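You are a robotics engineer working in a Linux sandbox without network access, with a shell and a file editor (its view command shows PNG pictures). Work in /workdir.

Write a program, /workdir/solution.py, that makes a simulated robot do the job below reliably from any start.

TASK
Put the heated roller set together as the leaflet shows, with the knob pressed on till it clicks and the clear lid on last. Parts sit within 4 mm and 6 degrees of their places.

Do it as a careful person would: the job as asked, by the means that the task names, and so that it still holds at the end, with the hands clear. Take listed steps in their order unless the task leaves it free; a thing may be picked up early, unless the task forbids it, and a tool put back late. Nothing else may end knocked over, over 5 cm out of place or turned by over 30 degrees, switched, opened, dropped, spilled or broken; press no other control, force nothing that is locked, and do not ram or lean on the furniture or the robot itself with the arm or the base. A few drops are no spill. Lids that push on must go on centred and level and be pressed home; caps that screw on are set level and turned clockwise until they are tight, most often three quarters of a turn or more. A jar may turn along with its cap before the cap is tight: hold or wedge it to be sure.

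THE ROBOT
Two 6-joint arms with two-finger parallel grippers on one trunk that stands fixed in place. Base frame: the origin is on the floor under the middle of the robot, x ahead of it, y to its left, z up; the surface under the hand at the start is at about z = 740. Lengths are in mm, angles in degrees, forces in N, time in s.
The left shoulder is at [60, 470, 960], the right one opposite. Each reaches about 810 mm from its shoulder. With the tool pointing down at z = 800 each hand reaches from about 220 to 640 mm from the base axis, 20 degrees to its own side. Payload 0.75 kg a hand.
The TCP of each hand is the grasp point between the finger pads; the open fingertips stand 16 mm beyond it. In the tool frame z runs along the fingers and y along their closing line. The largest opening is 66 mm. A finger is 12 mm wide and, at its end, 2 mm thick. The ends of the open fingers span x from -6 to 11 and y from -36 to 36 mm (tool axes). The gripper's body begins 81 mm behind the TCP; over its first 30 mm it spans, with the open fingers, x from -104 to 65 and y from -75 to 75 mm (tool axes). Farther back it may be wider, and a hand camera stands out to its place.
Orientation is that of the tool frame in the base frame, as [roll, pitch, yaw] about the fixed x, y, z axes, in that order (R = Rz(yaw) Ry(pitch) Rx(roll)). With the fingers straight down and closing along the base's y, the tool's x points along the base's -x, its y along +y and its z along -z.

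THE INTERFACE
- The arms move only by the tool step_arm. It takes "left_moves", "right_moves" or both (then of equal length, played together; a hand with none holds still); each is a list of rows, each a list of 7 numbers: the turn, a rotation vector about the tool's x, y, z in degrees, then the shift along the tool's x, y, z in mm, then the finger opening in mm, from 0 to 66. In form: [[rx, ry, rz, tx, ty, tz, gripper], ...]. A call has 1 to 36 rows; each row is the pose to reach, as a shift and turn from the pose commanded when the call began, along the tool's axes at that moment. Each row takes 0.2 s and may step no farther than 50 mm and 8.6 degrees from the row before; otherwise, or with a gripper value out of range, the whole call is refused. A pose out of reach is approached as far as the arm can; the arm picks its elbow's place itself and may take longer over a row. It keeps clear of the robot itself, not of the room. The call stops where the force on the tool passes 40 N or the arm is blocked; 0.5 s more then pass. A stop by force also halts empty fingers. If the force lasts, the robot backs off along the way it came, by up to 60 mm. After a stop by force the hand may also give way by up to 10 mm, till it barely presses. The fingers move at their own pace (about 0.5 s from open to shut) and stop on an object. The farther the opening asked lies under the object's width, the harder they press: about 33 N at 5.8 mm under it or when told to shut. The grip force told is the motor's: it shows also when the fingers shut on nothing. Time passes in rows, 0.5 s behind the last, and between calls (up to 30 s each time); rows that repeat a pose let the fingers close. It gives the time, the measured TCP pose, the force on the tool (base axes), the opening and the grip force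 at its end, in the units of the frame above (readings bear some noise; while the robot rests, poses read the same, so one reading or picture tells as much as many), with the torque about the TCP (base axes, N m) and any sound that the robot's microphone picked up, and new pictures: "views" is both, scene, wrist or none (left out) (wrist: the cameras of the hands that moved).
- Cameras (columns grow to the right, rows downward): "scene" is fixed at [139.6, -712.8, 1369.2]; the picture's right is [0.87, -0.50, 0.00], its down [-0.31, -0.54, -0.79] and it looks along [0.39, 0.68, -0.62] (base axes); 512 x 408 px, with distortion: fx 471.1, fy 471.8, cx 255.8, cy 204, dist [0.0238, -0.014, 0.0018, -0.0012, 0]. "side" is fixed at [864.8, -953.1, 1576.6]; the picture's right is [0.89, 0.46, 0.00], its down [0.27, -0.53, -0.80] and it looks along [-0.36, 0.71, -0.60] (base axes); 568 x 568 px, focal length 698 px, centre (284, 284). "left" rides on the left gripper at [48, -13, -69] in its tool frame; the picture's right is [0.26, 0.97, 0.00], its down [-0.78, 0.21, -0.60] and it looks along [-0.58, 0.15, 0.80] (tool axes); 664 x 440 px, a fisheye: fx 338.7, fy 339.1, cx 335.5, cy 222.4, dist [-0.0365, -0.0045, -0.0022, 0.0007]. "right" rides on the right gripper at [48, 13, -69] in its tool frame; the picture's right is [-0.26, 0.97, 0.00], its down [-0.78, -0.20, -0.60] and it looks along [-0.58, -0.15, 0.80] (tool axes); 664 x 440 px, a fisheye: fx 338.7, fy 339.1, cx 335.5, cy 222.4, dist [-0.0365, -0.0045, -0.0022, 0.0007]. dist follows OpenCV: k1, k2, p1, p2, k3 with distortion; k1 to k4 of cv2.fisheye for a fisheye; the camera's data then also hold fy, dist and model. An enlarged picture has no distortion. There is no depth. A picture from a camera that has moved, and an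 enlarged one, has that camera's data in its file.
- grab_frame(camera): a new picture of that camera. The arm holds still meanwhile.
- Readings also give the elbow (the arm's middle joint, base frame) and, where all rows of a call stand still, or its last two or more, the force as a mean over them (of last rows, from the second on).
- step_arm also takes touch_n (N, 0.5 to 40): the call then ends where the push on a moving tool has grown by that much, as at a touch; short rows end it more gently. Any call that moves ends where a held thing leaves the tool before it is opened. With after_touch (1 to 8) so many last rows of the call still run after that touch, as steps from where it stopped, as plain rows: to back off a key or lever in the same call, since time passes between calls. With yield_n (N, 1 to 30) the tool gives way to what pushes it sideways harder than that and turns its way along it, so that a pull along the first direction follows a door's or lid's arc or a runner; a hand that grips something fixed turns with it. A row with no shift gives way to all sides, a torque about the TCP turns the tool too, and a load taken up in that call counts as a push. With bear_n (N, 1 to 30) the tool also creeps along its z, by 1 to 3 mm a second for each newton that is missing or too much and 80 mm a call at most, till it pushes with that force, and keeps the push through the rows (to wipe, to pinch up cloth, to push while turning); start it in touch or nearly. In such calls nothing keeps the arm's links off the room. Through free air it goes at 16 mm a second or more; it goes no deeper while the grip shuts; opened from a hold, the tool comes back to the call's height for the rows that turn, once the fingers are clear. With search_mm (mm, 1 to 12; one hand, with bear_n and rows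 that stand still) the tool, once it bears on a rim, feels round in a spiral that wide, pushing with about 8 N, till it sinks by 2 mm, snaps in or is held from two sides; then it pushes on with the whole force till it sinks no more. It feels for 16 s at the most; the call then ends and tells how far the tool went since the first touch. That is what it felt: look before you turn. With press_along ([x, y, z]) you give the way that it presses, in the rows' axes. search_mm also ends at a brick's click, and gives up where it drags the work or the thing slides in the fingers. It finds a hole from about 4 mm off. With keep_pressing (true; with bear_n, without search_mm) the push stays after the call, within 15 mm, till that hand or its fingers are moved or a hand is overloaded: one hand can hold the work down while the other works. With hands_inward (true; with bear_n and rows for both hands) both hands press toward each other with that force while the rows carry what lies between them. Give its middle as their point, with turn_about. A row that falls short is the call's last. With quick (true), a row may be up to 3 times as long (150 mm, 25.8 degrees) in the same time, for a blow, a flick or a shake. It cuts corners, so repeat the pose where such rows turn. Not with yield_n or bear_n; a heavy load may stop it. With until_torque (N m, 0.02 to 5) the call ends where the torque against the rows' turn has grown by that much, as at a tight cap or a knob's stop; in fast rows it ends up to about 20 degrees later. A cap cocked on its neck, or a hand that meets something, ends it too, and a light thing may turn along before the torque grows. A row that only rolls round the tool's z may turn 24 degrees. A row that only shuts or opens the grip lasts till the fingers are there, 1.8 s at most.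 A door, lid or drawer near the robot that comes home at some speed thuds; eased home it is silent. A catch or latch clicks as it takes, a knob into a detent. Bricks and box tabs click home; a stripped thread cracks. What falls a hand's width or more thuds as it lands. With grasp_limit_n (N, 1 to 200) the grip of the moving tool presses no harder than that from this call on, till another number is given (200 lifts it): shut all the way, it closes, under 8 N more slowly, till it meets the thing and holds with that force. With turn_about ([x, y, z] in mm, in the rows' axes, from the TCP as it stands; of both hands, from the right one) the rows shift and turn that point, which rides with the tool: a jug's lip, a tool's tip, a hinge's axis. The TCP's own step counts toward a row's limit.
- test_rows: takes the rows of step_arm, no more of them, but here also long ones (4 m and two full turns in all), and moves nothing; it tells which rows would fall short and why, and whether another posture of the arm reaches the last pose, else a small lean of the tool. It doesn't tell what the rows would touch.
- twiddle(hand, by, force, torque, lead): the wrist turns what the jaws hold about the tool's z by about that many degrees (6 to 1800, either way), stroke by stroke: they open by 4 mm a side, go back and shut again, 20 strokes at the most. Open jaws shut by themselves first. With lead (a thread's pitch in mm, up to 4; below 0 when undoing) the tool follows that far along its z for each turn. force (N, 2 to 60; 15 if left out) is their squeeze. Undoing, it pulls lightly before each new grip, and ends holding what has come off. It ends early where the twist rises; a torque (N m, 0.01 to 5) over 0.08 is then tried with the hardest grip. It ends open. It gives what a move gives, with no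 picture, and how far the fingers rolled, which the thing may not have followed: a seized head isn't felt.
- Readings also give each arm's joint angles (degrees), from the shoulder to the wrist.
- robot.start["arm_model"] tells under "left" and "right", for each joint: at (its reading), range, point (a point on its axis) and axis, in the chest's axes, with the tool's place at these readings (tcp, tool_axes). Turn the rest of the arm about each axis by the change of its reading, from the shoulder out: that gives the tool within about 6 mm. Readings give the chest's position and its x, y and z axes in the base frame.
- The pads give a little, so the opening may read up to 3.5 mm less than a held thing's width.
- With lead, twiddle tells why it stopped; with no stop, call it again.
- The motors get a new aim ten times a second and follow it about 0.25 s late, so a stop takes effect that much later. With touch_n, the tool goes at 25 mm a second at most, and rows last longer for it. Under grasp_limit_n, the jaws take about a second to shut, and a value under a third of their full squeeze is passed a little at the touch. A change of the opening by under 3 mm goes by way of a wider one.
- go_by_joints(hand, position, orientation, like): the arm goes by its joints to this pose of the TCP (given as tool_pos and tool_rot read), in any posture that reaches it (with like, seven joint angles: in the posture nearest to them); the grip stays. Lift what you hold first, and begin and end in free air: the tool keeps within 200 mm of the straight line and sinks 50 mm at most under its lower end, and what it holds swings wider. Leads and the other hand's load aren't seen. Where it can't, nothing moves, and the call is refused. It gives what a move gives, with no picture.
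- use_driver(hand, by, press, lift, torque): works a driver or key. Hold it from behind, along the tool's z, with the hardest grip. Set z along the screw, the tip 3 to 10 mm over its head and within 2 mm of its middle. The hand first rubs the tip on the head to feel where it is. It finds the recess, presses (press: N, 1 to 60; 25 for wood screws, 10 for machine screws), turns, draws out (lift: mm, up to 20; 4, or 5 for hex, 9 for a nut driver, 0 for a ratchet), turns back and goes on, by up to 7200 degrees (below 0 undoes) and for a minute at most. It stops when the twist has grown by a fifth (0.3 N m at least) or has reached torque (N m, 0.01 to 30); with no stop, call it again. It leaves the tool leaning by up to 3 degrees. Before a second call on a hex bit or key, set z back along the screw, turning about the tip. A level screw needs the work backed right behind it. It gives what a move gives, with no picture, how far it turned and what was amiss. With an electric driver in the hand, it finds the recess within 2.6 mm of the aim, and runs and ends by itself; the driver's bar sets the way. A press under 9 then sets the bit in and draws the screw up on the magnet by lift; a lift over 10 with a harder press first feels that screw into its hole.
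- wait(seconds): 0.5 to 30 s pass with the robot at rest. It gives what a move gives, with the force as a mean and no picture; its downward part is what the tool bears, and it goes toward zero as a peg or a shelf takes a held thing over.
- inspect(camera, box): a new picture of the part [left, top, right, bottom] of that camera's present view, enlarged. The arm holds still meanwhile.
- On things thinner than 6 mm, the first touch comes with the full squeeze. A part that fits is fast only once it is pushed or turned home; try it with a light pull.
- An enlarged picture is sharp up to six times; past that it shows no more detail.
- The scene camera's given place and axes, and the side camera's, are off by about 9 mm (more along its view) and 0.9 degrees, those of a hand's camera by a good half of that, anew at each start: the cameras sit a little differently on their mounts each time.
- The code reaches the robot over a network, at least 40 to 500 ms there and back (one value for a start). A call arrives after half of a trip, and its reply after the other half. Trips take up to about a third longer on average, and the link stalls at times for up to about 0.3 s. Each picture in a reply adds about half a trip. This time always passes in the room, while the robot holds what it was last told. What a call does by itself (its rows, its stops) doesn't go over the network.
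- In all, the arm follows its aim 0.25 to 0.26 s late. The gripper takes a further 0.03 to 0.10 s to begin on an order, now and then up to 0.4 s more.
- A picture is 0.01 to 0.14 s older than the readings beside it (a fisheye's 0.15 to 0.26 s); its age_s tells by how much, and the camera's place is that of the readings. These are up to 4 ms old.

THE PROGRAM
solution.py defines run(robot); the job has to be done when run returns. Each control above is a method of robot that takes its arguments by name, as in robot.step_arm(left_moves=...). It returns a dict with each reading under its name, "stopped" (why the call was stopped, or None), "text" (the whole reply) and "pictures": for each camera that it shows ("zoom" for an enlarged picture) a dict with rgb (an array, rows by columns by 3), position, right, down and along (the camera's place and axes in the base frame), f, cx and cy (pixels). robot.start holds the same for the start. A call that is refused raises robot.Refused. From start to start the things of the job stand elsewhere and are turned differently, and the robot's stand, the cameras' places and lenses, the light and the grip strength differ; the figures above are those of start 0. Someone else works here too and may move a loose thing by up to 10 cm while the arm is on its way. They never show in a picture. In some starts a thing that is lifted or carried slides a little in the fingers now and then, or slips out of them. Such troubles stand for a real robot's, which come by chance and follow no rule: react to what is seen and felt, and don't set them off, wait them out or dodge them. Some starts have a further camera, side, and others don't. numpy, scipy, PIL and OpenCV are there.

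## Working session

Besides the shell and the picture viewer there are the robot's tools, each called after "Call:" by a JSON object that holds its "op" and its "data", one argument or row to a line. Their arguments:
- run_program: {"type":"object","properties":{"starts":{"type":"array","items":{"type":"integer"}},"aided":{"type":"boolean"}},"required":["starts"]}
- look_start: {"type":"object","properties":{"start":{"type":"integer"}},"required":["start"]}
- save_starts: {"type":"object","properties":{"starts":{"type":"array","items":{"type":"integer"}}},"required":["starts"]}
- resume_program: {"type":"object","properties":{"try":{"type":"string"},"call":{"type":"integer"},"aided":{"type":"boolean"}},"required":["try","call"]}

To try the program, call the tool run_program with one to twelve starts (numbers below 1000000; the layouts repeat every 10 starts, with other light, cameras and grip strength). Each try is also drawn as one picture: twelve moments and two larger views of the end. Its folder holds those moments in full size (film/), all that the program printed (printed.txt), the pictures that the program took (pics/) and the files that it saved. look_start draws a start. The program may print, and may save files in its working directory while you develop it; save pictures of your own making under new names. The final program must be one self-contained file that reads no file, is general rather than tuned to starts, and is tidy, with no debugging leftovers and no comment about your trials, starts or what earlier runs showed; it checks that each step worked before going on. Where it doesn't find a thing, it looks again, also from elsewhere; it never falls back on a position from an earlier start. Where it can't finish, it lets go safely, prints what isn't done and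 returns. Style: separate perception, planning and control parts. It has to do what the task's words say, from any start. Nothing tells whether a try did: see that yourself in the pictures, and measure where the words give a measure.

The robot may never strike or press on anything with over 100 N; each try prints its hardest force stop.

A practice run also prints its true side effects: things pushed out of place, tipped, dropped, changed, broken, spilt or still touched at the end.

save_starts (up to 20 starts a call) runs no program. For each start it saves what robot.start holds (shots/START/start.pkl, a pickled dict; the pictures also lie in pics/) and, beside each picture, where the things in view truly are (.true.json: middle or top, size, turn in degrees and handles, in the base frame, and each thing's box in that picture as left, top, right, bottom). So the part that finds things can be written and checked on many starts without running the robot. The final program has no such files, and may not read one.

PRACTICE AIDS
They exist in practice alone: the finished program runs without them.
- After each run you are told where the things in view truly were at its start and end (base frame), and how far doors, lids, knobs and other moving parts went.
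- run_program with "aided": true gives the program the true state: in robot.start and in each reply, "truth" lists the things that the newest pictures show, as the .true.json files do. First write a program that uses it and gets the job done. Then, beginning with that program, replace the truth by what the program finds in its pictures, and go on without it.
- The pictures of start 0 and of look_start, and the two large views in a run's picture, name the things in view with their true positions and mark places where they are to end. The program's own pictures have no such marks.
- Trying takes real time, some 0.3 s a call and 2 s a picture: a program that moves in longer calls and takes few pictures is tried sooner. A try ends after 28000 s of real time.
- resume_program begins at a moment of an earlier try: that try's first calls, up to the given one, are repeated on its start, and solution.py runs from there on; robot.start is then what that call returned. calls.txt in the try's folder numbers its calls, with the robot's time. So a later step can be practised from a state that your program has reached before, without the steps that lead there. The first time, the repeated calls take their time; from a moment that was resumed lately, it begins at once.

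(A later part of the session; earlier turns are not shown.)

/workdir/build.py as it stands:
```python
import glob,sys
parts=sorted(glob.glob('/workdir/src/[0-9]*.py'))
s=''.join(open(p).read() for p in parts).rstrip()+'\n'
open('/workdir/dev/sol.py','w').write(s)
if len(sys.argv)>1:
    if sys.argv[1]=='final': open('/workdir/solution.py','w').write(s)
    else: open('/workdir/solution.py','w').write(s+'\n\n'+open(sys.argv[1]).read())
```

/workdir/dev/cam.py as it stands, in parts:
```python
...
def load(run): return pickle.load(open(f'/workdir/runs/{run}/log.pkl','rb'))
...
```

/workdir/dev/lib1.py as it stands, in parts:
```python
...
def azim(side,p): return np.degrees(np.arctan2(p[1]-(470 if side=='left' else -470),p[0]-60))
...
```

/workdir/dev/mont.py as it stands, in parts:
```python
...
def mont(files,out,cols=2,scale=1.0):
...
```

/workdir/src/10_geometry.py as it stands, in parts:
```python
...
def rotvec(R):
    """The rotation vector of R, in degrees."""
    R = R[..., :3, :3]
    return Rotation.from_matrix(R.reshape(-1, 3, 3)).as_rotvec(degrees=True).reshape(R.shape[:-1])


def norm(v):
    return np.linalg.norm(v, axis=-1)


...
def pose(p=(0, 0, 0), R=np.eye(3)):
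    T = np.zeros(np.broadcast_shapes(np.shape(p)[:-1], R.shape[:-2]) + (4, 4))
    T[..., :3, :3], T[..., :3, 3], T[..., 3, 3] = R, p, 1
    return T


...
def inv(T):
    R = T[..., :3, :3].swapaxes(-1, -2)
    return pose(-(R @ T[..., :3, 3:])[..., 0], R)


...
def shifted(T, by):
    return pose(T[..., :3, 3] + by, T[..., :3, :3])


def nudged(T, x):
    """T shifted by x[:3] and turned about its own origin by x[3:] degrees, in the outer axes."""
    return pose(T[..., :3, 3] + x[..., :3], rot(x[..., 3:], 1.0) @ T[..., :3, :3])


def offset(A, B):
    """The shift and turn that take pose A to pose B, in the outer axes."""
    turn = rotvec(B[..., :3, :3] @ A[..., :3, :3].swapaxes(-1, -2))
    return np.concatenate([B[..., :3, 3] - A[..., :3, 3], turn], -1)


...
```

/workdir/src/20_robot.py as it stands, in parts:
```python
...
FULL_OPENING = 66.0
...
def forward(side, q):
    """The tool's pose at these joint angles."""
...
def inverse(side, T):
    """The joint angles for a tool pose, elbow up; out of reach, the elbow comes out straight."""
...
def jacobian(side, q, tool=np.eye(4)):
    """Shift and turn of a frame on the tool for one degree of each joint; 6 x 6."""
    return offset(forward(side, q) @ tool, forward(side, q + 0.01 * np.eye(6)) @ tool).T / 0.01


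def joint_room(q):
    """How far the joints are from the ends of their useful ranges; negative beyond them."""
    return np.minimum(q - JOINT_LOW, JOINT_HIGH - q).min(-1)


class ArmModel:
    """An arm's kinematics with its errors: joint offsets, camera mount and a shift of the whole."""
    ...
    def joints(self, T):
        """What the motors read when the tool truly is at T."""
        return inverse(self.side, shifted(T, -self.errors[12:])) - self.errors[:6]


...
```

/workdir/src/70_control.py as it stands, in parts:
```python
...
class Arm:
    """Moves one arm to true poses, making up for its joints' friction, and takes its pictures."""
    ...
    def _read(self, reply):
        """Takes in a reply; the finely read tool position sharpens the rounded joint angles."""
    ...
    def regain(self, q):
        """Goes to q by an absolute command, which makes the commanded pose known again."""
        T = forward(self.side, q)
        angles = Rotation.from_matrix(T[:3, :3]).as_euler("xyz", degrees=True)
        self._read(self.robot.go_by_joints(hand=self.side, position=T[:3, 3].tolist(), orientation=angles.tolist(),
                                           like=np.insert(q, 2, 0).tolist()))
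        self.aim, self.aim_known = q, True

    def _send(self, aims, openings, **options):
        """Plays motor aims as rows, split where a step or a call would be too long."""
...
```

```bash
cd /workdir; head -62 runs/008_start3/printed.txt | cut -c1-170
```

```text
[-0.03  0.31  0.09 -0.09  0.11  0.35]
[ 0.22  0.92 -0.03  0.09  0.1   0.23]
0 [620.75  30.82 940.  ] [ 35.73  57.22  29.24  10.38  53.75 -15.92] 3.0
swing [ -0.34   0.67 -19.89   1.08   1.4   -0.  ] dq [-0.02  1.6  -0.08 -0.06  0.25  0.01] trail [ 0.33  0.9   0.52 -0.21  0.5   0.31] [-0.6  0.6  0.3] []
glide [ -2.35   2.36 -27.61   1.57   2.13  -0.04] dq [-0.05  1.75  0.75  0.02  0.15 -0.08] trail [ 0.28  2.45  0.15 -0.18  0.57  0.23] [ 7.3 -6.1 -0.9] []
  fix [ -1.56  -0.12 -10.69   0.47   0.83   0.05] dq [ 0.08  0.5   0.67  0.02 -0.25  0.12] trail [-0.27  2.43  1.22 -0.15  0.28 -0.18] [-0.1  0.3 -2.3] []
  fix [-1.57  0.88 -5.4   0.36  0.78 -0.09] dq [-0.04  0.18  0.35  0.22  0.34 -0.08] trail [0.29 2.45 1.37 0.06 0.09 0.17] [-0.2 -1.4 -1.2] []
  fix [ 1.43  0.4   5.99 -0.13 -0.89  0.04] dq [ 0.   -0.55  0.23 -0.37 -0.48 -0.08] trail [-0.29  1.85  1.49 -0.22 -0.12 -0.3 ] [ 5.9 -3.1  0.5] []
 down [-1.15  0.9  -6.23  0.42  0.65 -0.05] dq [-0.03  0.31  0.27  0.07  0.21 -0.05] trail [-0.32  0.73  0.2  -0.11  0.23  0.15] [1.4 0.1 1.5] []
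 down [-0.92  0.55 -4.2   0.34  0.38 -0.16] dq [-0.01  0.26  0.08  0.06  0.19 -0.18] trail [-0.33  0.89  0.2  -0.07  0.36 -0.01] [ 1.5 -1.2  0.1] []
[[ 0.31  2.02  2.88  0.06  0.3   0.04]
 [-0.29 -0.11  0.17 -0.09 -0.89 -0.37]]
1 [569.62  88.63 940.  ] [ 34.48  38.79  60.58   9.88  48.85 -18.14] 16.5
swing [ 1.02 -1.46 -1.9   0.03  0.09  0.36] dq [ 0.13  0.5  -0.56 -0.32  0.07  0.64] trail [ 0.44  2.52 -0.38 -0.25  0.37  0.68] [ 4.9 -3.6  1.4] []
glide [-0.35 -0.02 -9.81  0.7   0.74  0.03] dq [ 0.08  0.98 -0.23 -0.29  0.23  0.24] trail [ 0.48  0.87 -0.45 -0.38  0.57  0.72] [ 0.9 -0.1  1.6] []
  fix [-1.18  2.26 -7.31  0.64  0.73 -0.27] dq [-0.15  0.4   0.35  0.12  0.28 -0.46] trail [ 0.31  2.77 -0.03 -0.17  0.79  0.19] [ 1.5 -1.5 -1.3] []
  fix [ 5.68 -6.32 18.8  -1.7  -2.28  0.3 ] dq [ 0.24 -0.49 -1.69 -0.18 -0.75  0.54] trail [-0.05  2.16  1.2  -0.34 -0.04  0.17] [ 0.1 -0.2 -2.3] []
  fix [-3.42  2.66 -2.5   0.64  0.92 -0.41] dq [-0.11 -0.19  0.42  0.21  0.96 -0.46] trail [ 0.25  0.39  0.29 -0.    0.07 -0.14] [ 0.1 -0.2  0.8] []
 down [ 0.46  1.27 -1.4   0.28  0.31  0.02] dq [-0.12  0.24 -0.3  -0.07  0.49 -0.  ] trail [-0.24  0.68 -0.14 -0.14  0.67  0.  ] [1.1 0.3 1.9] []
 down [ 1.1   1.04 -0.21 -0.1  -0.02  0.31] dq [-0.12  0.01  0.05 -0.03 -0.17  0.19] trail [-0.24  0.62 -0.   -0.14  0.35  0.2 ] [1.1 0.3 2.1] []
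[[ 0.28  2.36  1.05  0.12  0.4   0.14]
 [-0.12  0.62 -0.02 -0.13  0.05 -0.4 ]]
2 [610.45   5.98 940.  ] [ 36.06  58.05  29.53  19.24  50.83 -27.64] 28.3
swing [ 0.25  0.33 -0.81  0.45 -0.06  0.05] dq [ 0.07  0.57 -1.13 -0.59  0.72  0.33] trail [-0.05  1.19 -0.08 -0.72  0.77  0.47] [-0.7  1.2  0.2] []
glide [-1.14 -0.29 -2.8   0.21  0.27 -0.28] dq [ 0.03  0.15  0.08  0.16  0.18 -0.26] trail [ 0.31  2.51  0.07 -0.38  0.58  0.11] [ 7.1 -5.6 -0.2] []
  fix [-0.01  0.96 -1.42  0.28  0.13  0.1 ] dq [-0.02 -0.02  0.16 -0.24  0.09  0.14] trail [ 0.29  2.45  0.42 -0.12  0.62 -0.26] [ 5.5 -4.5 -0.5] []
  fix [ 0.09  0.08  2.29 -0.28  0.1   0.03] dq [-0.07 -0.07 -0.21  0.26  0.2   0.04] trail [ 0.22  2.38  0.16 -0.17  0.79  0.23] [-3.   0.6 -1.3] []
  fix [ 1.05  0.41 -4.02 -0.15 -0.03  0.2 ] dq [-0.07 -0.    0.84  0.27 -0.94 -0.26] trail [-0.15  1.01  0.88  0.22 -0.21 -0.04] [ 4.1 -1.6  1.2] []
 down [ 1.66  0.4   5.1  -0.26 -0.18  0.25] dq [-0.09  0.07 -0.95 -0.2   0.49  0.47] trail [-0.17  2.52 -0.32 -0.45  0.56  0.5 ] [ 1.9 -2.5 -0.8] []
 down [ 0.51  0.25  4.11 -0.36 -0.29 -0.01] dq [-0.08 -0.47  0.36  0.35 -0.26 -0.32] trail [-0.16  0.54  0.32 -0.05  0.15  0.04] [1.2 0.  1.2] []
[[ 0.28  2.5   1.78  0.07  0.23  0.14]
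 [-0.07  0.25  0.21 -0.15 -0.26 -0.27]]
3 [638.53  56.17 940.  ] [ 32.66  50.65  44.73  16.52  39.57 -22.72] 40.6
swing [ 2.17  3.24  0.4   0.05 -0.27  0.03] dq [-0.34 -0.15  0.29  0.22 -0.24 -0.56] trail [-0.06  2.35  0.5   0.28 -0.01 -0.83] [ 8.2 -4.6 -0.1] []
glide [ 1.43  2.87 -4.42  0.28  0.27  0.03] dq [-0.29  0.3   0.09  0.17  0.07 -0.38] trail [-0.37  0.55  0.5   0.03  0.13 -0.24] [ 1.5 -0.7  1.4] []
  fix [ 2.81  2.31  6.57 -0.38 -0.43  0.5 ] dq [-0.24 -0.33 -0.35 -0.21  0.04  0.42] trail [-0.32  2.07  1.42  0.01  0.15 -0.24] [-0.5  0.7 -1.2] []
  fix [ 1.63  2.3  -0.21 -0.17  0.04  0.38] dq [-0.23 -0.06  0.21  0.08 -0.23  0.12] trail [-0.3   0.4   0.68  0.06 -0.12 -0.01] [ 0.4 -0.6  1.4] []
  fix [ 1.51  2.11 -1.51  0.21  0.3   0.14] dq [-0.22  0.33 -0.52 -0.11  0.55  0.12] trail [-0.3   0.75  1.01 -0.04  0.29  0.08] [-4.3  4.5 -0.8] []
 down [2.3  2.42 2.31 0.1  0.09 0.45] dq [-0.21  0.1  -0.7  -0.58  0.62  0.73] trail [-0.28  0.75 -0.08 -0.55  0.57  0.69] [ 0.8 -1.8  1.7] []
 down [2.18 1.92 1.4  0.18 0.   0.29] dq [-0.17  0.15 -0.63 -0.62  0.5   0.59] trail [-0.25  0.87 -0.5  -0.99  0.88  1.06] [ 0.5 -0.6  1.3] []
[[ 0.04  2.41  0.76 -0.31  0.73  0.88]
 [-0.16  0.82 -0.31 -0.81  0.51 -0.02]]
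4 [583.6  -18.46 940.  ] [ 39.3   57.72  29.39  17.01  52.38 -25.12] 53.0
swing [-0.22 -1.14 -0.1  -0.35 -0.18 -0.43] dq [-0.04 -0.23  0.65  0.62 -0.64 -0.74] trail [-0.19  0.59  1.41 -0.19 -0.14  0.14] [-4.5  2.7  0. ] []
glide [-0.28 -0.37 -4.   -0.17  0.28 -0.03] dq [-0.04  0.07  0.63  0.49 -0.55 -0.28] trail [-0.22  2.48  0.32  0.11  0.18  0.08] [ 7.1 -5.1  0.1] []
  fix [ 0.49 -0.03  2.21 -0.26 -0.25  0.07] dq [-0.02 -0.3   0.32  0.09 -0.38 -0.08] trail [-0.2   2.17  1.53 -0.22 -0.32 -0.11] [ 4.  -2.4 -1.5] []
  fix [-0.13 -0.12  0.8  -0.12  0.06 -0.07] dq [-0.03 -0.01 -0.1   0.19  0.1  -0.08] trail [-0.23  0.65  1.34 -0.06 -0.11 -0.16] [-3.9  3.   0.2] []
  fix [-1.18  1.33 -7.39  0.52  0.59 -0.04] dq [-0.03  0.01  1.05  0.09 -0.25 -0.18] trail [-0.21  0.67  1.18 -0.03  0.1  -0.26] [-5.3  4.3 -0.3] []
 down [ 0.16  0.41  0.48  0.03 -0.35 -0.07] dq [ 0.   -0.36  0.68 -0.04 -0.52 -0.31] trail [-0.2   1.9   1.54 -0.08 -0.35 -0.14] [ 7.4 -5.7  0.4] []
 down [ 2.22 -0.86  8.18 -0.27 -0.7   0.03] dq [-0.01 -0.05 -1.2  -0.45  0.49  0.31] trail [-0.21  0.61  0.13 -0.52  0.3   0.25] [ 1.8 -0.2  1.1] []
[[ 0.04  2.    2.73 -0.03  0.15  0.16]
 [-0.18  0.62  0.49 -0.38 -0.94 -0.41]]
5 [606.54  -3.38 940.  ] [ 43.65  53.5   40.09 -15.83  39.53  21.24] 65.0
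swing [ 0.7  -0.36 -4.51 -0.09  0.5   0.23] dq [-0.06  0.69 -0.66  0.29  0.3   0.16] trail [-0.24  2.7  -0.17  0.26  0.45 -0.25] [ 6.5 -6.1  0.3] []
glide [ 0.36  0.38  1.   -0.06 -0.05  0.02] dq [-0.05 -0.09  0.02  0.03 -0.02 -0.04] trail [-0.27  2.4   0.05  0.21  0.34 -0.33] [ 6.4 -5.7  0.1] []
  fix [-1.11  1.46 -6.72  0.62  0.56  0.35] dq [ 0.07  0.25  0.41 -0.46  0.29  0.56] trail [-0.15  0.87  0.46 -0.27  0.63  0.24] [-1.2  2.1  0.2] []
  fix [ 1.59 -4.33 13.18 -1.39 -0.83 -0.07] dq [ 0.09  0.05 -1.9   0.54  0.28 -0.14] trail [0.12 2.48 0.83 0.16 0.63 0.03] [ 0.1 -1.6 -0.9] []
  fix [-0.51 -1.24  2.1  -0.19 -0.01 -0.09] dq [ 0.07  0.   -0.36  0.24  0.2  -0.14] trail [ 0.11  2.47 -0.31  0.11  0.55 -0.06] [ 5.5 -5.7  0.7] []
 down [-0.91 -0.02 -0.02  0.41  0.06 -0.18] dq [ 0.08 -0.02 -0.08  0.    0.39 -0.34] trail [ 0.11  0.78 -0.29  0.04  0.88 -0.26] [ 0.6 -0.8  1.8] []
 down [-0.99 -0.56  0.38  0.08 -0.13 -0.35] dq [ 0.05 -0.22  0.4   0.08 -0.29 -0.34] trail [ 0.09  0.56  0.13  0.13  0.47 -0.5 ] [ 0.7 -0.6  1. ] []
[[ 0.04  2.52  1.03  0.1   0.56  0.21]
 [-0.17  0.63  0.01 -0.1  -0.04 -0.4 ]]
```

```bash
cd /workdir; cat > dev/x2.py <<'E'
def run(robot):
    import pickle
    np.set_printoptions(suppress=True,precision=2,linewidth=200)
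    import sys; sys.path.insert(0,'/workdir/dev'); from lib1 import ori,azim
    L,R=Arm(robot,'left'),Arm(robot,'right')
    R.regain(inverse('right',pose((300,-420,1050),ori(0,0))))
    out=[]
    def step(q,tag,n=1):
        L._send([q]*n,[66]*n); out.append((tag,L.reply['clock'],L.aim.copy(),L.joints.copy(),L.force))
    for P,q0 in enumerate((np.array([36,50,32,5,52,-15.]),np.array([34,32,66,5,48,-15.]))):
        L.regain(q0); 
        for j,d,n in ((1,.25,14),(2,.25,14),(4,.15,10),(0,.1,12)):
            q=q0.copy()
            for s in [-1]*n+[1]*(n+4)+[-1]*4:
                q=q.copy(); q[j]+=s*d; step(q,(P,j))
        for j in (1,2):
            for d in (3,-6,6,-3):
                q=q.copy(); q[j]+=d; step(q,(P,10+j)); step(q,(P,10+j)); step(q,(P,10+j),5)
    pickle.dump(out,open('out.pkl','wb'))
E
python3 build.py dev/x2.py
```

```text
(no output)
```

Call:
{"op": "run_program", "data": {
  "starts": [3]
}}

```text
start 3: the program ran to its end; ended at 336 s after 315 calls; force stops 0; side effects: none; picture: runs/009_start3/film.png
truly, at the start (base frame, mm): large hair roller middle [393.0, 101.0, 779.0], turned 172.0 degrees; large hair roller middle [533.0, -378.0, 758.0], turned -9.0 degrees; large hair roller middle [517.0, -262.0, 779.0], turned -57.0 degrees; large hair roller middle [316.0, -263.0, 771.0], turned 28.0 degrees; medium hair roller middle [613.0, -317.0, 779.0], turned 94.0 degrees; medium hair roller middle [322.0, 71.0, 771.0], turned 79.0 degrees; medium hair roller middle [418.0, -420.0, 771.0], turned 77.0 degrees; small hair roller middle [425.0, -264.0, 779.0], turned 26.0 degrees; small hair roller middle [386.0, -152.0, 779.0], turned 72.0 degrees; small hair roller middle [594.0, -227.0, 779.0],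 turned 74.0 degrees; clip rack middle [383.0, -17.0, 761.0], turned 0.0 degrees; claw clip middle [312.0, 425.0, 759.0], turned -149.0 degrees; claw clip middle [374.0, 422.0, 767.0], turned 81.0 degrees; claw clip middle [314.0, -92.0, 759.0], turned -146.0 degrees; claw clip middle [321.0, 123.0, 759.0], turned -100.0 degrees; clear heater lid middle [545.0, 338.0, 800.0], turned 0.0 degrees
truly, at the end (base frame, mm): large hair roller middle [393.0, 101.0, 779.0], turned 172.0 degrees; large hair roller middle [533.0, -378.0, 758.0], turned -9.0 degrees; large hair roller middle [517.0, -262.0, 779.0], turned -57.0 degrees; large hair roller middle [316.0, -263.0, 771.0], turned 28.0 degrees; medium hair roller middle [613.0, -317.0, 779.0], turned 94.0 degrees; medium hair roller middle [322.0, 71.0, 771.0], turned 79.0 degrees; medium hair roller middle [418.0, -420.0, 771.0], turned 77.0 degrees; small hair roller middle [425.0, -264.0, 779.0], turned 26.0 degrees; small hair roller middle [386.0, -152.0, 779.0], turned 72.0 degrees; small hair roller middle [594.0, -227.0, 779.0], turned 74.0 degrees; clip rack middle [383.0, -17.0, 761.0], turned 0.0 degrees; claw clip middle [312.0, 425.0, 759.0], turned -149.0 degrees; claw clip middle [374.0, 422.0, 767.0], turned 81.0 degrees; claw clip middle [314.0, -92.0, 759.0], turned -146.0 degrees; claw clip middle [321.0, 123.0, 759.0], turned -100.0 degrees; clear heater lid middle [545.0, 338.0, 800.0], turned 0.0 degrees
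```

```bash
cd /workdir/dev; python3 -c "import matplotlib; print(matplotlib.__version__)"; cat > plot.py <<'E'
import cv2,numpy as np
COL=[(255,0,0),(0,0,255),(0,160,0),(200,0,200),(0,160,255),(160,160,0),(0,0,0)]
def plot(series,w=900,h=330,title='',grid=.5,x=None,ylim=None):
    im=np.full((h,w,3),255,np.uint8); A=np.concatenate([np.ravel(s) for s in series]); lo,hi=ylim or (np.nanmin(A)-.1,np.nanmax(A)+.1)
    Y=lambda v:int(h-5-(v-lo)/(hi-lo)*(h-10))
    for v in np.arange(np.ceil(lo/grid)*grid,hi,grid): cv2.line(im,(0,Y(v)),(w,Y(v)),(215,215,215)); cv2.putText(im,'%g'%round(v,3),(0,Y(v)),0,.4,(0,0,0))
    for s,c in zip(series,COL):
        xs=np.arange(len(s)) if x is None else np.asarray(x); P=[(int(30+(w-40)*(k-xs.min())/(np.ptp(xs) or 1)),Y(v)) for k,v in zip(xs,s)]
        cv2.polylines(im,[np.array(P)],False,c,1,cv2.LINE_AA)
        for p in P: cv2.circle(im,p,2,c,-1)
    cv2.putText(im,title,(40,14),0,.5,(0,0,0)); return im
E
cat > p1.py <<'E'
import pickle; from plot import *; from mont import mont
o=pickle.load(open('../runs/009_start3/out.pkl','rb')); ims=[]
for j in (1,2,4,0,11,12):
    for P in (0,1):
        D=[e for e in o if e[0]==(P,j)]; A=np.array([e[2] for e in D]); Q=np.array([e[3] for e in D]); k=j%10
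        ims.append(plot([*(Q-A).T[:5]]+([A[:,k]-A[0,k],Q[:,k]-A[0,k]] if j<10 else []),title=f'posture {P} joint {j}: trail blue waist, red shoulder, green elbow, mag twist, orange pitch',h=260))
mont(ims,'m.png',2,1)
E
python3 p1.py
```

```text
Traceback (most recent call last):
  File "<string>", line 1, in <module>
    import matplotlib; print(matplotlib.__version__)
    ^^^^^^^^^^^^^^^^^
ModuleNotFoundError: No module named 'matplotlib'
```

View /workdir/dev/m.png

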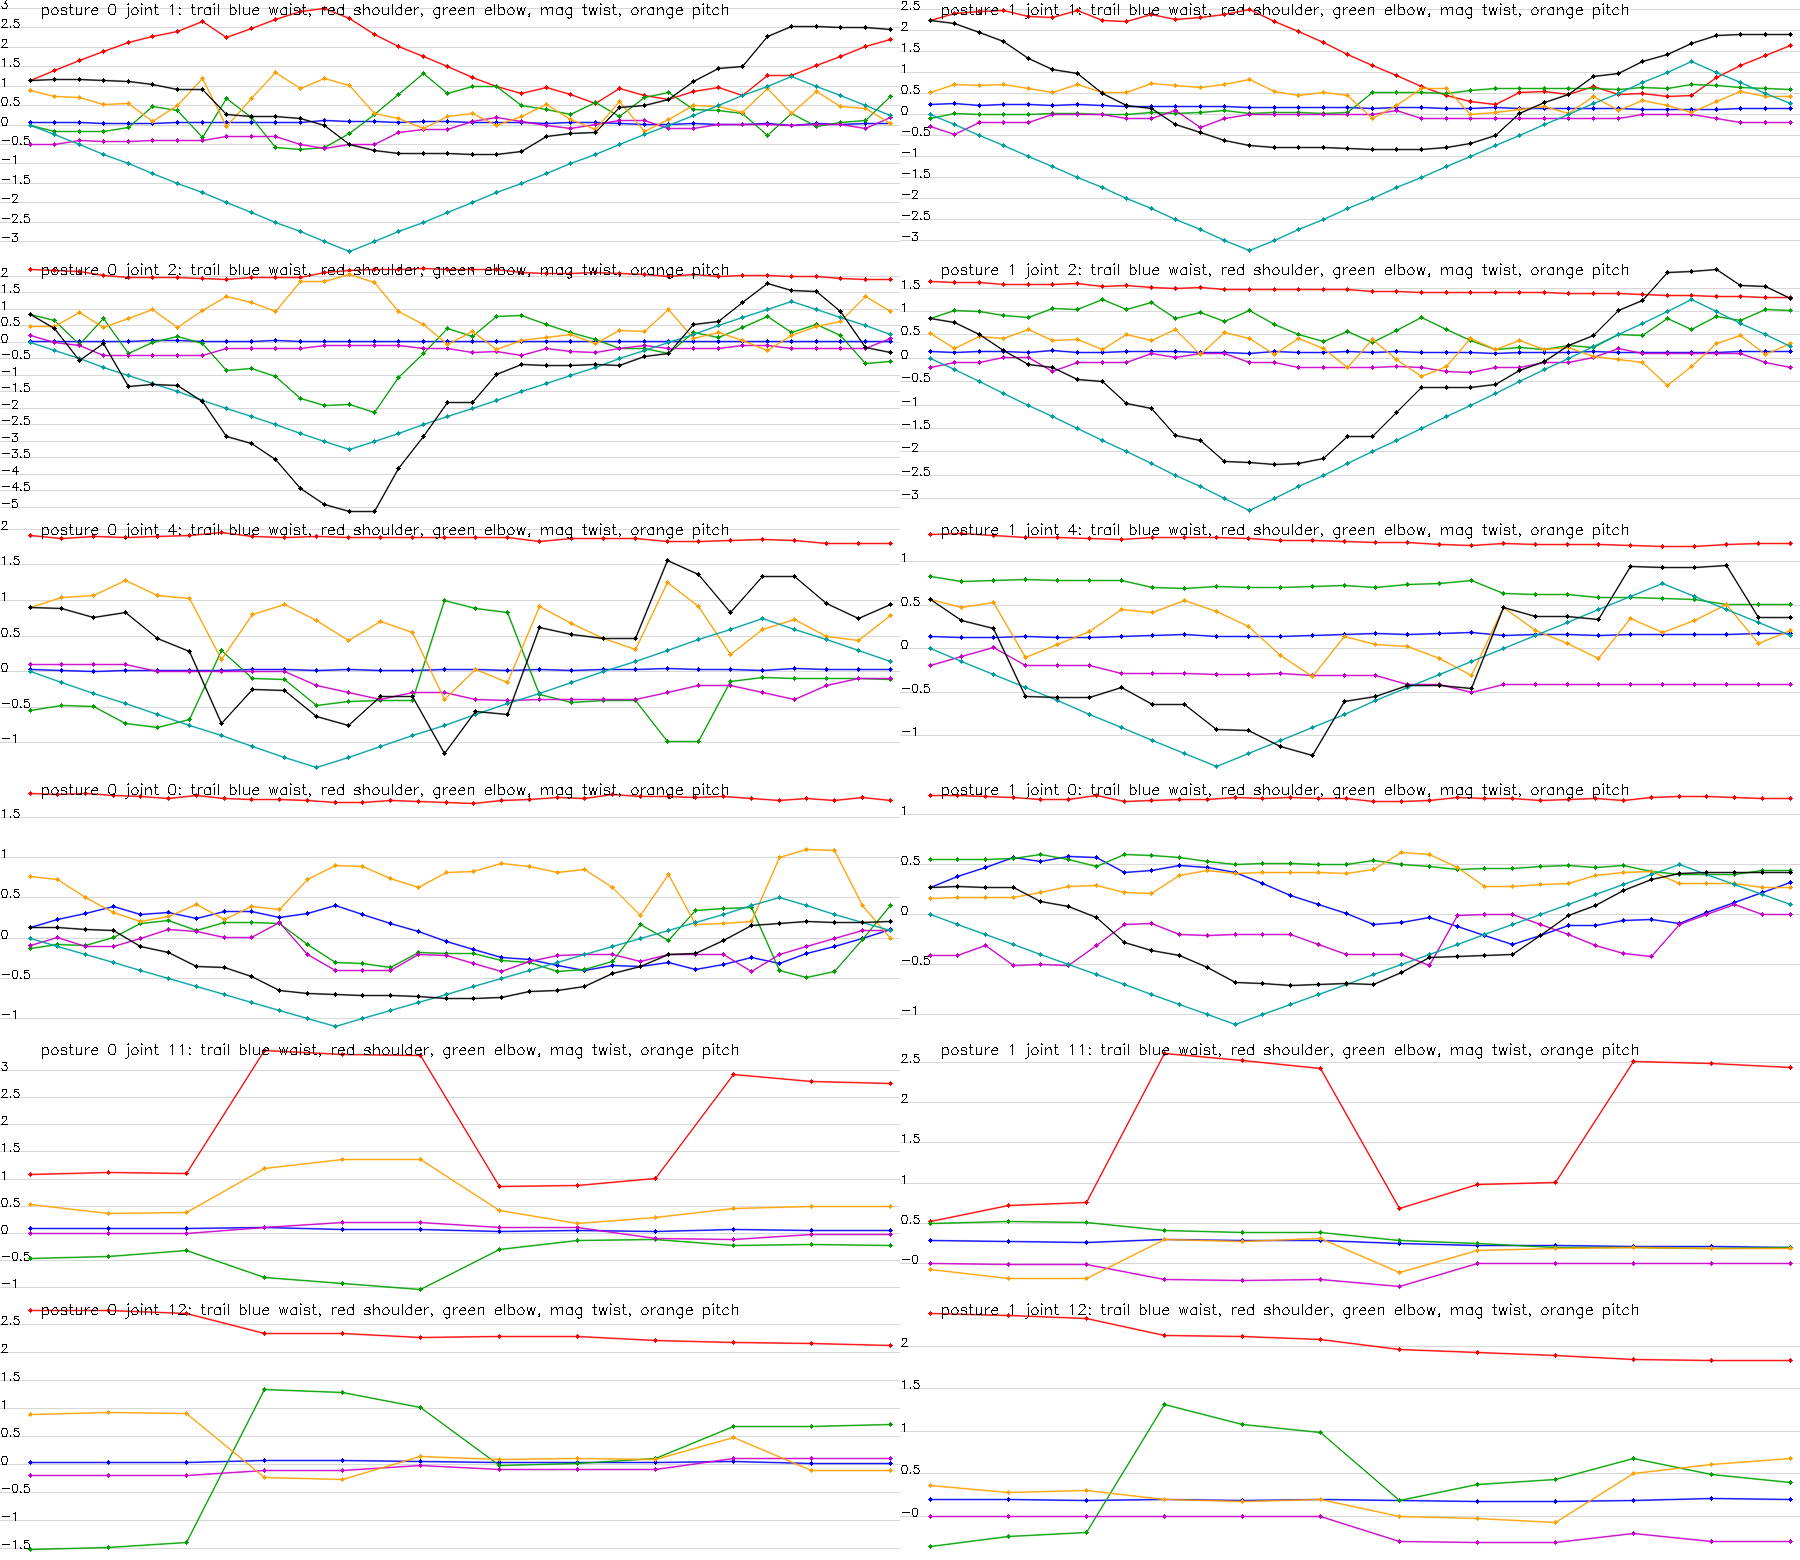

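```bash
cd /workdir; cat > dev/x2.py <<'E'
def run(robot):
    import pickle
    import sys; sys.path.insert(0,'/workdir/dev'); from lib1 import ori,azim
    L,R=Arm(robot,'left'),Arm(robot,'right')
    R.regain(inverse('right',pose((300,-420,1050),ori(0,0))))
    out=[]
    def step(qs,tag):
        L._send(qs,[66]*len(qs)); out.append((tag,L.reply['clock'],L.aim.copy(),L.joints.copy(),L.force,L.reply['left_moment'],L.reply['text']))
    q0=np.array([36,50,32,5,52,-15.]); w=np.array([0,0,0,0,0,3.])
    L.regain(q0); q=q0.copy()
    for k in range(14): step([q],(0,'hold'))
    for k in range(14): step([q+w,q],(0,'wig'))
    for j,d,n in ((5,.1,8),(4,.15,8),(2,.25,8)):
        for mode in (0,1):
            L.regain(q0); q=q0.copy()
            for s in [-1]*n+[1]*n:
                q=q.copy(); q[j]+=s*d; step([q+w,q] if mode else [q],(mode,j))
    for k in range(10):
        r=robot.wait(seconds=1); L._read(r); out.append(((0,'wait'),r['clock'],L.aim.copy(),L.joints.copy(),L.force,r['left_moment'],r['text']))
    for k in range(16):
        q=q0.copy(); q[4]+=k*.15; L.regain(q); out.append(((0,'joints'),L.reply['clock'],L.aim.copy(),L.joints.copy(),L.force,L.reply['left_moment'],L.reply['text']))
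    pickle.dump(out,open('out.pkl','wb'))
E
python3 build.py dev/x2.py; cat > dev/p1.py <<'E'
import pickle,sys,glob; from plot import *; from mont import mont
o=pickle.load(open(sorted(glob.glob('../runs/*/out.pkl'))[-1],'rb')); ims=[]
for tag in dict.fromkeys(e[0] for e in o):
    D=[e for e in o if e[0]==tag]; A=np.array([e[2] for e in D]); Q=np.array([e[3] for e in D])
    ims.append(plot([*(Q-A).T],title=f'{tag}: trail blue waist, red shoulder, green elbow, mag twist, orange pitch, cyan roll',h=260,w=800))
mont(ims,'m.png',2,1); print(o[3][6]); print(o[-1][6])
E
```

```text
(no output)
```

Call:
{"op": "run_program", "data": {
  "starts": [3]
}}

```text
start 3: the program ran to its end; ended at 183 s after 158 calls; force stops 0; side effects: none; picture: runs/010_start3/film.png
truly, at the start (base frame, mm): large hair roller middle [393.0, 101.0, 779.0], turned 172.0 degrees; large hair roller middle [533.0, -378.0, 758.0], turned -9.0 degrees; large hair roller middle [517.0, -262.0, 779.0], turned -57.0 degrees; large hair roller middle [316.0, -263.0, 771.0], turned 28.0 degrees; medium hair roller middle [613.0, -317.0, 779.0], turned 94.0 degrees; medium hair roller middle [322.0, 71.0, 771.0], turned 79.0 degrees; medium hair roller middle [418.0, -420.0, 771.0], turned 77.0 degrees; small hair roller middle [425.0, -264.0, 779.0], turned 26.0 degrees; small hair roller middle [386.0, -152.0, 779.0], turned 72.0 degrees; small hair roller middle [594.0, -227.0, 779.0], turned 74.0 degrees; clip rack middle [383.0, -17.0, 761.0], turned 0.0 degrees; claw clip middle [312.0, 425.0, 759.0], turned -149.0 degrees; claw clip middle [374.0, 422.0, 767.0], turned 81.0 degrees; claw clip middle [314.0, -92.0, 759.0], turned -146.0 degrees; claw clip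 middle [321.0, 123.0, 759.0], turned -100.0 degrees; clear heater lid middle [545.0, 338.0, 800.0], turned 0.0 degrees
truly, at the end (base frame, mm): large hair roller middle [393.0, 101.0, 779.0], turned 172.0 degrees; large hair roller middle [533.0, -378.0, 758.0], turned -9.0 degrees; large hair roller middle [517.0, -262.0, 779.0], turned -57.0 degrees; large hair roller middle [316.0, -263.0, 771.0], turned 28.0 degrees; medium hair roller middle [613.0, -317.0, 779.0], turned 94.0 degrees; medium hair roller middle [322.0, 71.0, 771.0], turned 79.0 degrees; medium hair roller middle [418.0, -420.0, 771.0], turned 77.0 degrees; small hair roller middle [425.0, -264.0, 779.0], turned 26.0 degrees; small hair roller middle [386.0, -152.0, 779.0], turned 72.0 degrees; small hair roller middle [594.0, -227.0, 779.0], turned 74.0 degrees; clip rack middle [383.0, -17.0, 761.0], turned 0.0 degrees; claw clip middle [312.0, 425.0, 759.0], turned -149.0 degrees; claw clip middle [374.0, 422.0, 767.0], turned 81.0 degrees; claw clip middle [314.0, -92.0, 759.0], turned -146.0 degrees; claw clip middle [321.0, 123.0, 759.0], turned -100.0 degrees; clear heater lid middle [545.0, 338.0, 800.0], turned 0.0 degrees
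```

```bash
cd /workdir/dev; python3 p1.py
```

```text
clock: 7.6
left_tool_pos: [624.6, 41.9, 994.4]
left_tool_rot: [172.3, 44.2, 127.3]
left_force: [1.2, -0.7, 0.6]
left_mean force: [1.07, -1.42, 1.04]
left_moment: [0.01, 0.04, 0.05]
left_gripper_width: 65.9
left_finger_force: 0.1
left_joint angles: [36.0, 51.0, 0.0, 32.5, 5.1, 52.1, -15.1]
left_elbow: [279.1, 311.0, 1102.3]
right_tool_pos: [300.0, -419.1, 1045.5]
right_tool_rot: [-179.9, -1.0, -180.0]
right_force: [2.5, 0.6, 1.2]
right_mean force: [1.49, 0.9, 0.67]
right_moment: [-0.02, 0.01, -0.04]
right_gripper_width: 65.9
right_finger_force: 0.1
right_joint angles: [11.9, -20.7, 0.0, 113.9, 0.1, 87.9, 11.9]
right_elbow: [10.9, -480.0, 1262.0]
left joints allow a turn about the tool's z of: [160.0, -190.0]
chest position: [-0.0, 0.2, 960.0]
chest axes: [[1.0, 0.0, 0.0], [0.0, 1.0, 0.0], [0.0, 0.0, 1.0]]
clock: 182.5
left_tool_pos: [621.1, 45.9, 981.3]
left_tool_rot: [172.9, 41.4, 127.7]
left_force: [4.7, -3.4, 1.2]
left_moment: [0.05, 0.01, 0.0]
left_gripper_width: 65.9
left_finger_force: 0.1
left_joint angles: [36.0, 51.5, 0.0, 32.8, 4.6, 54.1, -14.9]
left_elbow: [280.0, 310.1, 1100.2]
right_tool_pos: [299.0, -420.1, 1045.5]
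right_tool_rot: [-179.9, -0.8, 179.9]
right_force: [0.8, 0.3, 0.2]
right_moment: [0.01, 0.0, 0.02]
right_gripper_width: 65.9
right_finger_force: 0.0
right_joint angles: [11.7, -21.2, 0.0, 114.2, 0.1, 87.8, 11.7]
right_elbow: [7.9, -481.1, 1261.0]
chest position: [-0.0, 0.2, 960.0]
chest axes: [[1.0, 0.0, 0.0], [0.0, 1.0, 0.0], [0.0, 0.0, 1.0]]
```

View /workdir/dev/m.png

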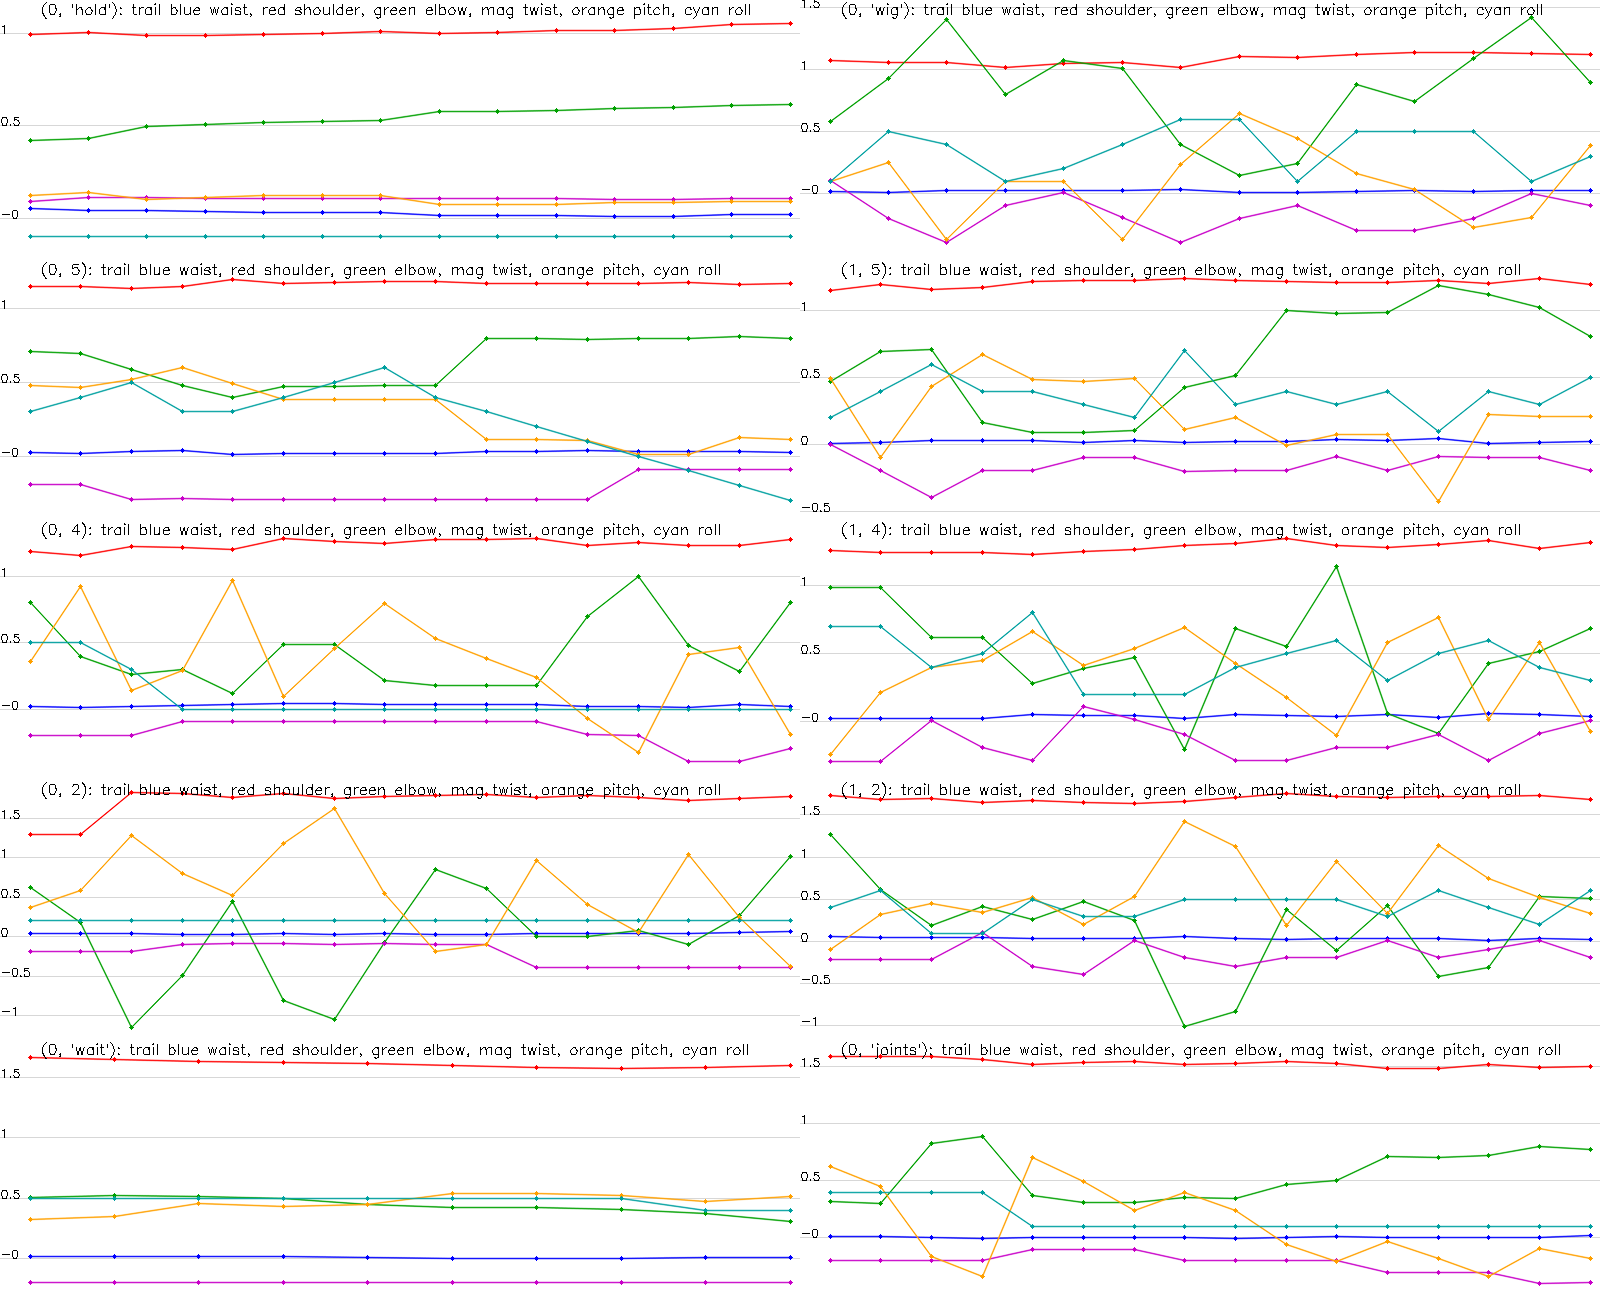

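```bash
cd /workdir; cat > src/70_control.py <<'E'
# ======================================================================================
# Control
# ======================================================================================

class Stopped(Exception):
    """A move ended early, on force or because the load left the hand."""


class Lag:
    """Learns how far each joint comes to rest from its aim, through friction and sag."""

    FRICTION = np.array([0.3, 0.8, 0.5, 0.12, 0.15, 0.3])
    SPREAD = np.outer([0.25, 0.7, 0.45, 0.2, 0.25, 0.25], [0.8, 0.4, 1.4, 0.3])
    LEVER = np.array([12.0, 10.0, 6.0, 3.0, 3.0, 3.0])
    AIM_NOISE = np.array([0.7, 0.7, 0.7, 0.15, 0.15, 0.15])

    def __init__(self, side):
        self.side = side
        self.weights = np.outer(-self.FRICTION, [0, 1, 0, 0])
        self.doubt = np.array([np.diag(s ** 2) for s in self.SPREAD])

    def _terms(self, q, way):
        load = jacobian(self.side, q)[2] / self.LEVER
        return np.c_[np.ones(6), way, load, way * np.abs(load)]

    def expect(self, q, way):
        """The lag at q after moving each joint up (1) or down (-1); 0 gives the middle of its play."""
        return (self._terms(q, way) * self.weights).sum(1)

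    def learn(self, q, way, lag):
        noise = 0.08 ** 2 + np.linalg.inv(jacobian(self.side, q)) ** 2 @ self.AIM_NOISE ** 2
        for j, terms in enumerate(self._terms(q, way)):
            if way[j]:
                self.doubt[j] += np.diag((0.05 * self.SPREAD[j]) ** 2)
                gain = self.doubt[j] @ terms / (terms @ self.doubt[j] @ terms + noise[j])
                self.weights[j] += gain * (lag[j] - terms @ self.weights[j])
                self.doubt[j] -= np.outer(gain, terms @ self.doubt[j])


class Arm:
    """Moves one arm to true poses, making up for its joints' lag, and takes its pictures."""

    ROW_SHIFT, ROW_TURN, ROWS_A_CALL = 45.0, 8.0, 36
    NOTICEABLE = np.array([0.03, 0.06, 0.1, 0.1, 0.1, 0.25])

    def __init__(self, robot, side):
        self.robot, self.side, self.model, self.lag = robot, side, ArmModel(side), Lag(side)
        self.opening = FULL_OPENING
        self._read(robot.start)
        self.aim, self.aim_known = self.joints, False

    def _read(self, reply):
        """Takes in a reply; the finely read tool position sharpens the rounded joint angles."""
        self.reply = reply
        q = np.delete(np.array(reply[self.side + "_joint angles"], float), 2)
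        J = jacobian(self.side, q)[:3]
        miss = reply[self.side + "_tool_pos"] - forward(self.side, q)[:3, 3]
        self.joints = q + J.T @ np.linalg.solve(J @ J.T + 4.0 * np.eye(3), miss)
        self.width = float(reply[self.side + "_gripper_width"])
        self.force = np.array(reply[self.side + "_force"], float)

    @property
    def tool(self):
        return self.model.tool(self.joints)

    def regain(self, q):
        """Goes to q by an absolute command, which makes the commanded pose known again."""
        T = forward(self.side, q)
        angles = Rotation.from_matrix(T[:3, :3]).as_euler("xyz", degrees=True)
        self._read(self.robot.go_by_joints(hand=self.side, position=T[:3, 3].tolist(), orientation=angles.tolist(),
                                           like=np.insert(q, 2, 0).tolist()))
        self.aim, self.aim_known = q, True

    def _send(self, aims, openings, **options):
        """Plays motor aims as rows, split where a step or a call would be too long."""
        rows, last = [], self.aim
        for aim, opening in zip(aims, openings):
            step = offset(forward(self.side, last), forward(self.side, aim))
            parts = int(max(norm(step[:3]) / self.ROW_SHIFT, norm(step[3:]) / self.ROW_TURN)) + 1
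            rows += [(q, opening) for q in np.linspace(last, aim, parts + 1)[1:]]
            last = aim
        for k in range(0, len(rows), self.ROWS_A_CALL):
            chunk, origin = rows[k:k + self.ROWS_A_CALL], inv(forward(self.side, self.aim))
            steps = origin @ forward(self.side, np.array([q for q, _ in chunk]))
            moves = np.c_[rotvec(steps), steps[:, :3, 3], [opening for _, opening in chunk]]
            self._read(self.robot.step_arm(**{self.side + "_moves": moves.tolist()}, **options))
            self.aim, self.opening = chunk[-1]
            if self.reply["stopped"]:
                self.aim, self.aim_known = self.joints, False
                raise Stopped(self.reply["stopped"])

    def follow(self, path, opening=None, free=True, **options):
        """Runs through joint positions, one a row, leading each moving joint by its lag."""
        start = last = self.joints
        aims, way = [], np.zeros(6)
        for q in path:
            moving = np.abs(q - last) > self.NOTICEABLE
            way, last = np.where(moving, np.sign(q - last), way), np.where(moving, q, last)
            aims.append(q - self.lag.expect(q, way))
        self._send(aims, [self.opening if opening is None else opening] * len(aims), **options)
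        if free and self.aim_known:
            self.lag.learn(self.joints, way * (np.abs(path[-1] - start) > self.NOTICEABLE), self.joints - self.aim)

    @staticmethod
    def _eased(rows):
        return 0.5 - 0.5 * np.cos(np.linspace(0, np.pi, max(2, int(np.ceil(rows))) + 1)[1:])

    def swing(self, q, opening=None, pace=1.0):
        """Goes to q with all joints turning evenly."""
        poses = forward(self.side, np.linspace(self.joints, q, 9))
        steps = offset(poses[:-1], poses[1:])
        rows = 8 * 1.57 * max(norm(steps[:, :3]).max() / self.ROW_SHIFT, norm(steps[:, 3:]).max() / self.ROW_TURN)
        self.follow(self.joints + self._eased(rows / pace)[:, None] * (q - self.joints), opening)

    def glide(self, T, step=15.0, opening=None, **options):
        """Goes to T in a straight line, about a step a row."""
        way = offset(self.tool, T)
        share = self._eased(max(norm(way[:3]) / step, norm(way[3:]) / 4))
        self.follow(self.model.joints(nudged(self.tool, share[:, None] * way)), opening, **options)

    def settle(self, T, leeway, frame=np.eye(4), tries=8):
        """Corrects until a frame on the tool is within the leeway (across, in height, in turn) of T."""
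        scale = 1 / np.array(leeway, float)[[0, 0, 1, 2, 2, 2]]
        for left in range(tries, -1, -1):
            miss = offset(self.tool @ frame, T) * scale
            worst = max(norm(miss[:2]), abs(miss[2]), norm(miss[3:]))
            if worst < 1 or not left:
                return worst < 1
            J = jacobian(self.side, self.joints, frame) * scale[:, None]
            change = np.linalg.solve(J.T @ J + 0.3 * np.eye(6), J.T @ miss)
            moved = np.abs(change) > self.NOTICEABLE
            J[:, ~moved] = 0
            change = np.linalg.solve(J.T @ J + 0.1 * np.eye(6), J.T @ miss)
            self.follow([self.joints + change] * 2)


E
cat > dev/x1.py <<'E'
def run(robot):
    np.set_printoptions(suppress=True,precision=1,linewidth=200)
    import sys; sys.path.insert(0,'/workdir/dev'); from lib1 import ori,azim
    L,R=Arm(robot,'left'),Arm(robot,'right')
    R.regain(inverse('right',pose((300,-420,1050),ori(0,0))))
    L.regain(inverse('left',pose((400,200,1000),ori(0,0))))
    rng=np.random.default_rng(1)
    for k in range(8):
        p=np.array([rng.uniform(350,500),rng.uniform(100,400),rng.uniform(980,1050)]); L.swing(inverse('left',pose(p,ori(rng.uniform(-60,30),rng.uniform(0,20)))))
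    F=pose((34,0,34))
    for k in range(16):
        while True:
            p=np.array([rng.uniform(480,650),rng.uniform(-30,180),920.]); T=pose(p,ori(azim('left',p)+rng.uniform(-20,20),rng.uniform(25,50)))
            q=inverse('left',T)
            if joint_room(q)>0 and joint_room(inverse('left',shifted(T,(0,0,25))))>0 and joint_room(inverse('left',shifted(T,(0,0,-45))))>0 and (q[2]>45 if k%2 else q[2]<32): break
        e=lambda T:offset(T@F,L.tool@F)[:3]
        U=shifted(T,(0,0,25)); L.swing(inverse('left',U)); o=[round(q[2]),e(U)]
        L.glide(T,8); o+=[e(T)]
        n=0
        while n<10 and not L.settle(T@F,(.8,2.5,1.2),F,0): L.settle(T@F,(.8,2.5,1.2),F,1); n+=1; o+=[round(norm(e(T)[:2]),1)]
        o+=['n',n,e(T),'down']
        for dz in (-7,-14,-40):
            U=shifted(T,(0,0,dz)); L.glide(U,4); o+=[e(U)]
        L.glide(shifted(T,(0,0,20))); print(*o)
    np.set_printoptions(precision=2); print(L.lag.weights.T)
E
python3 build.py dev/x1.py
```

```text
(no output)
```

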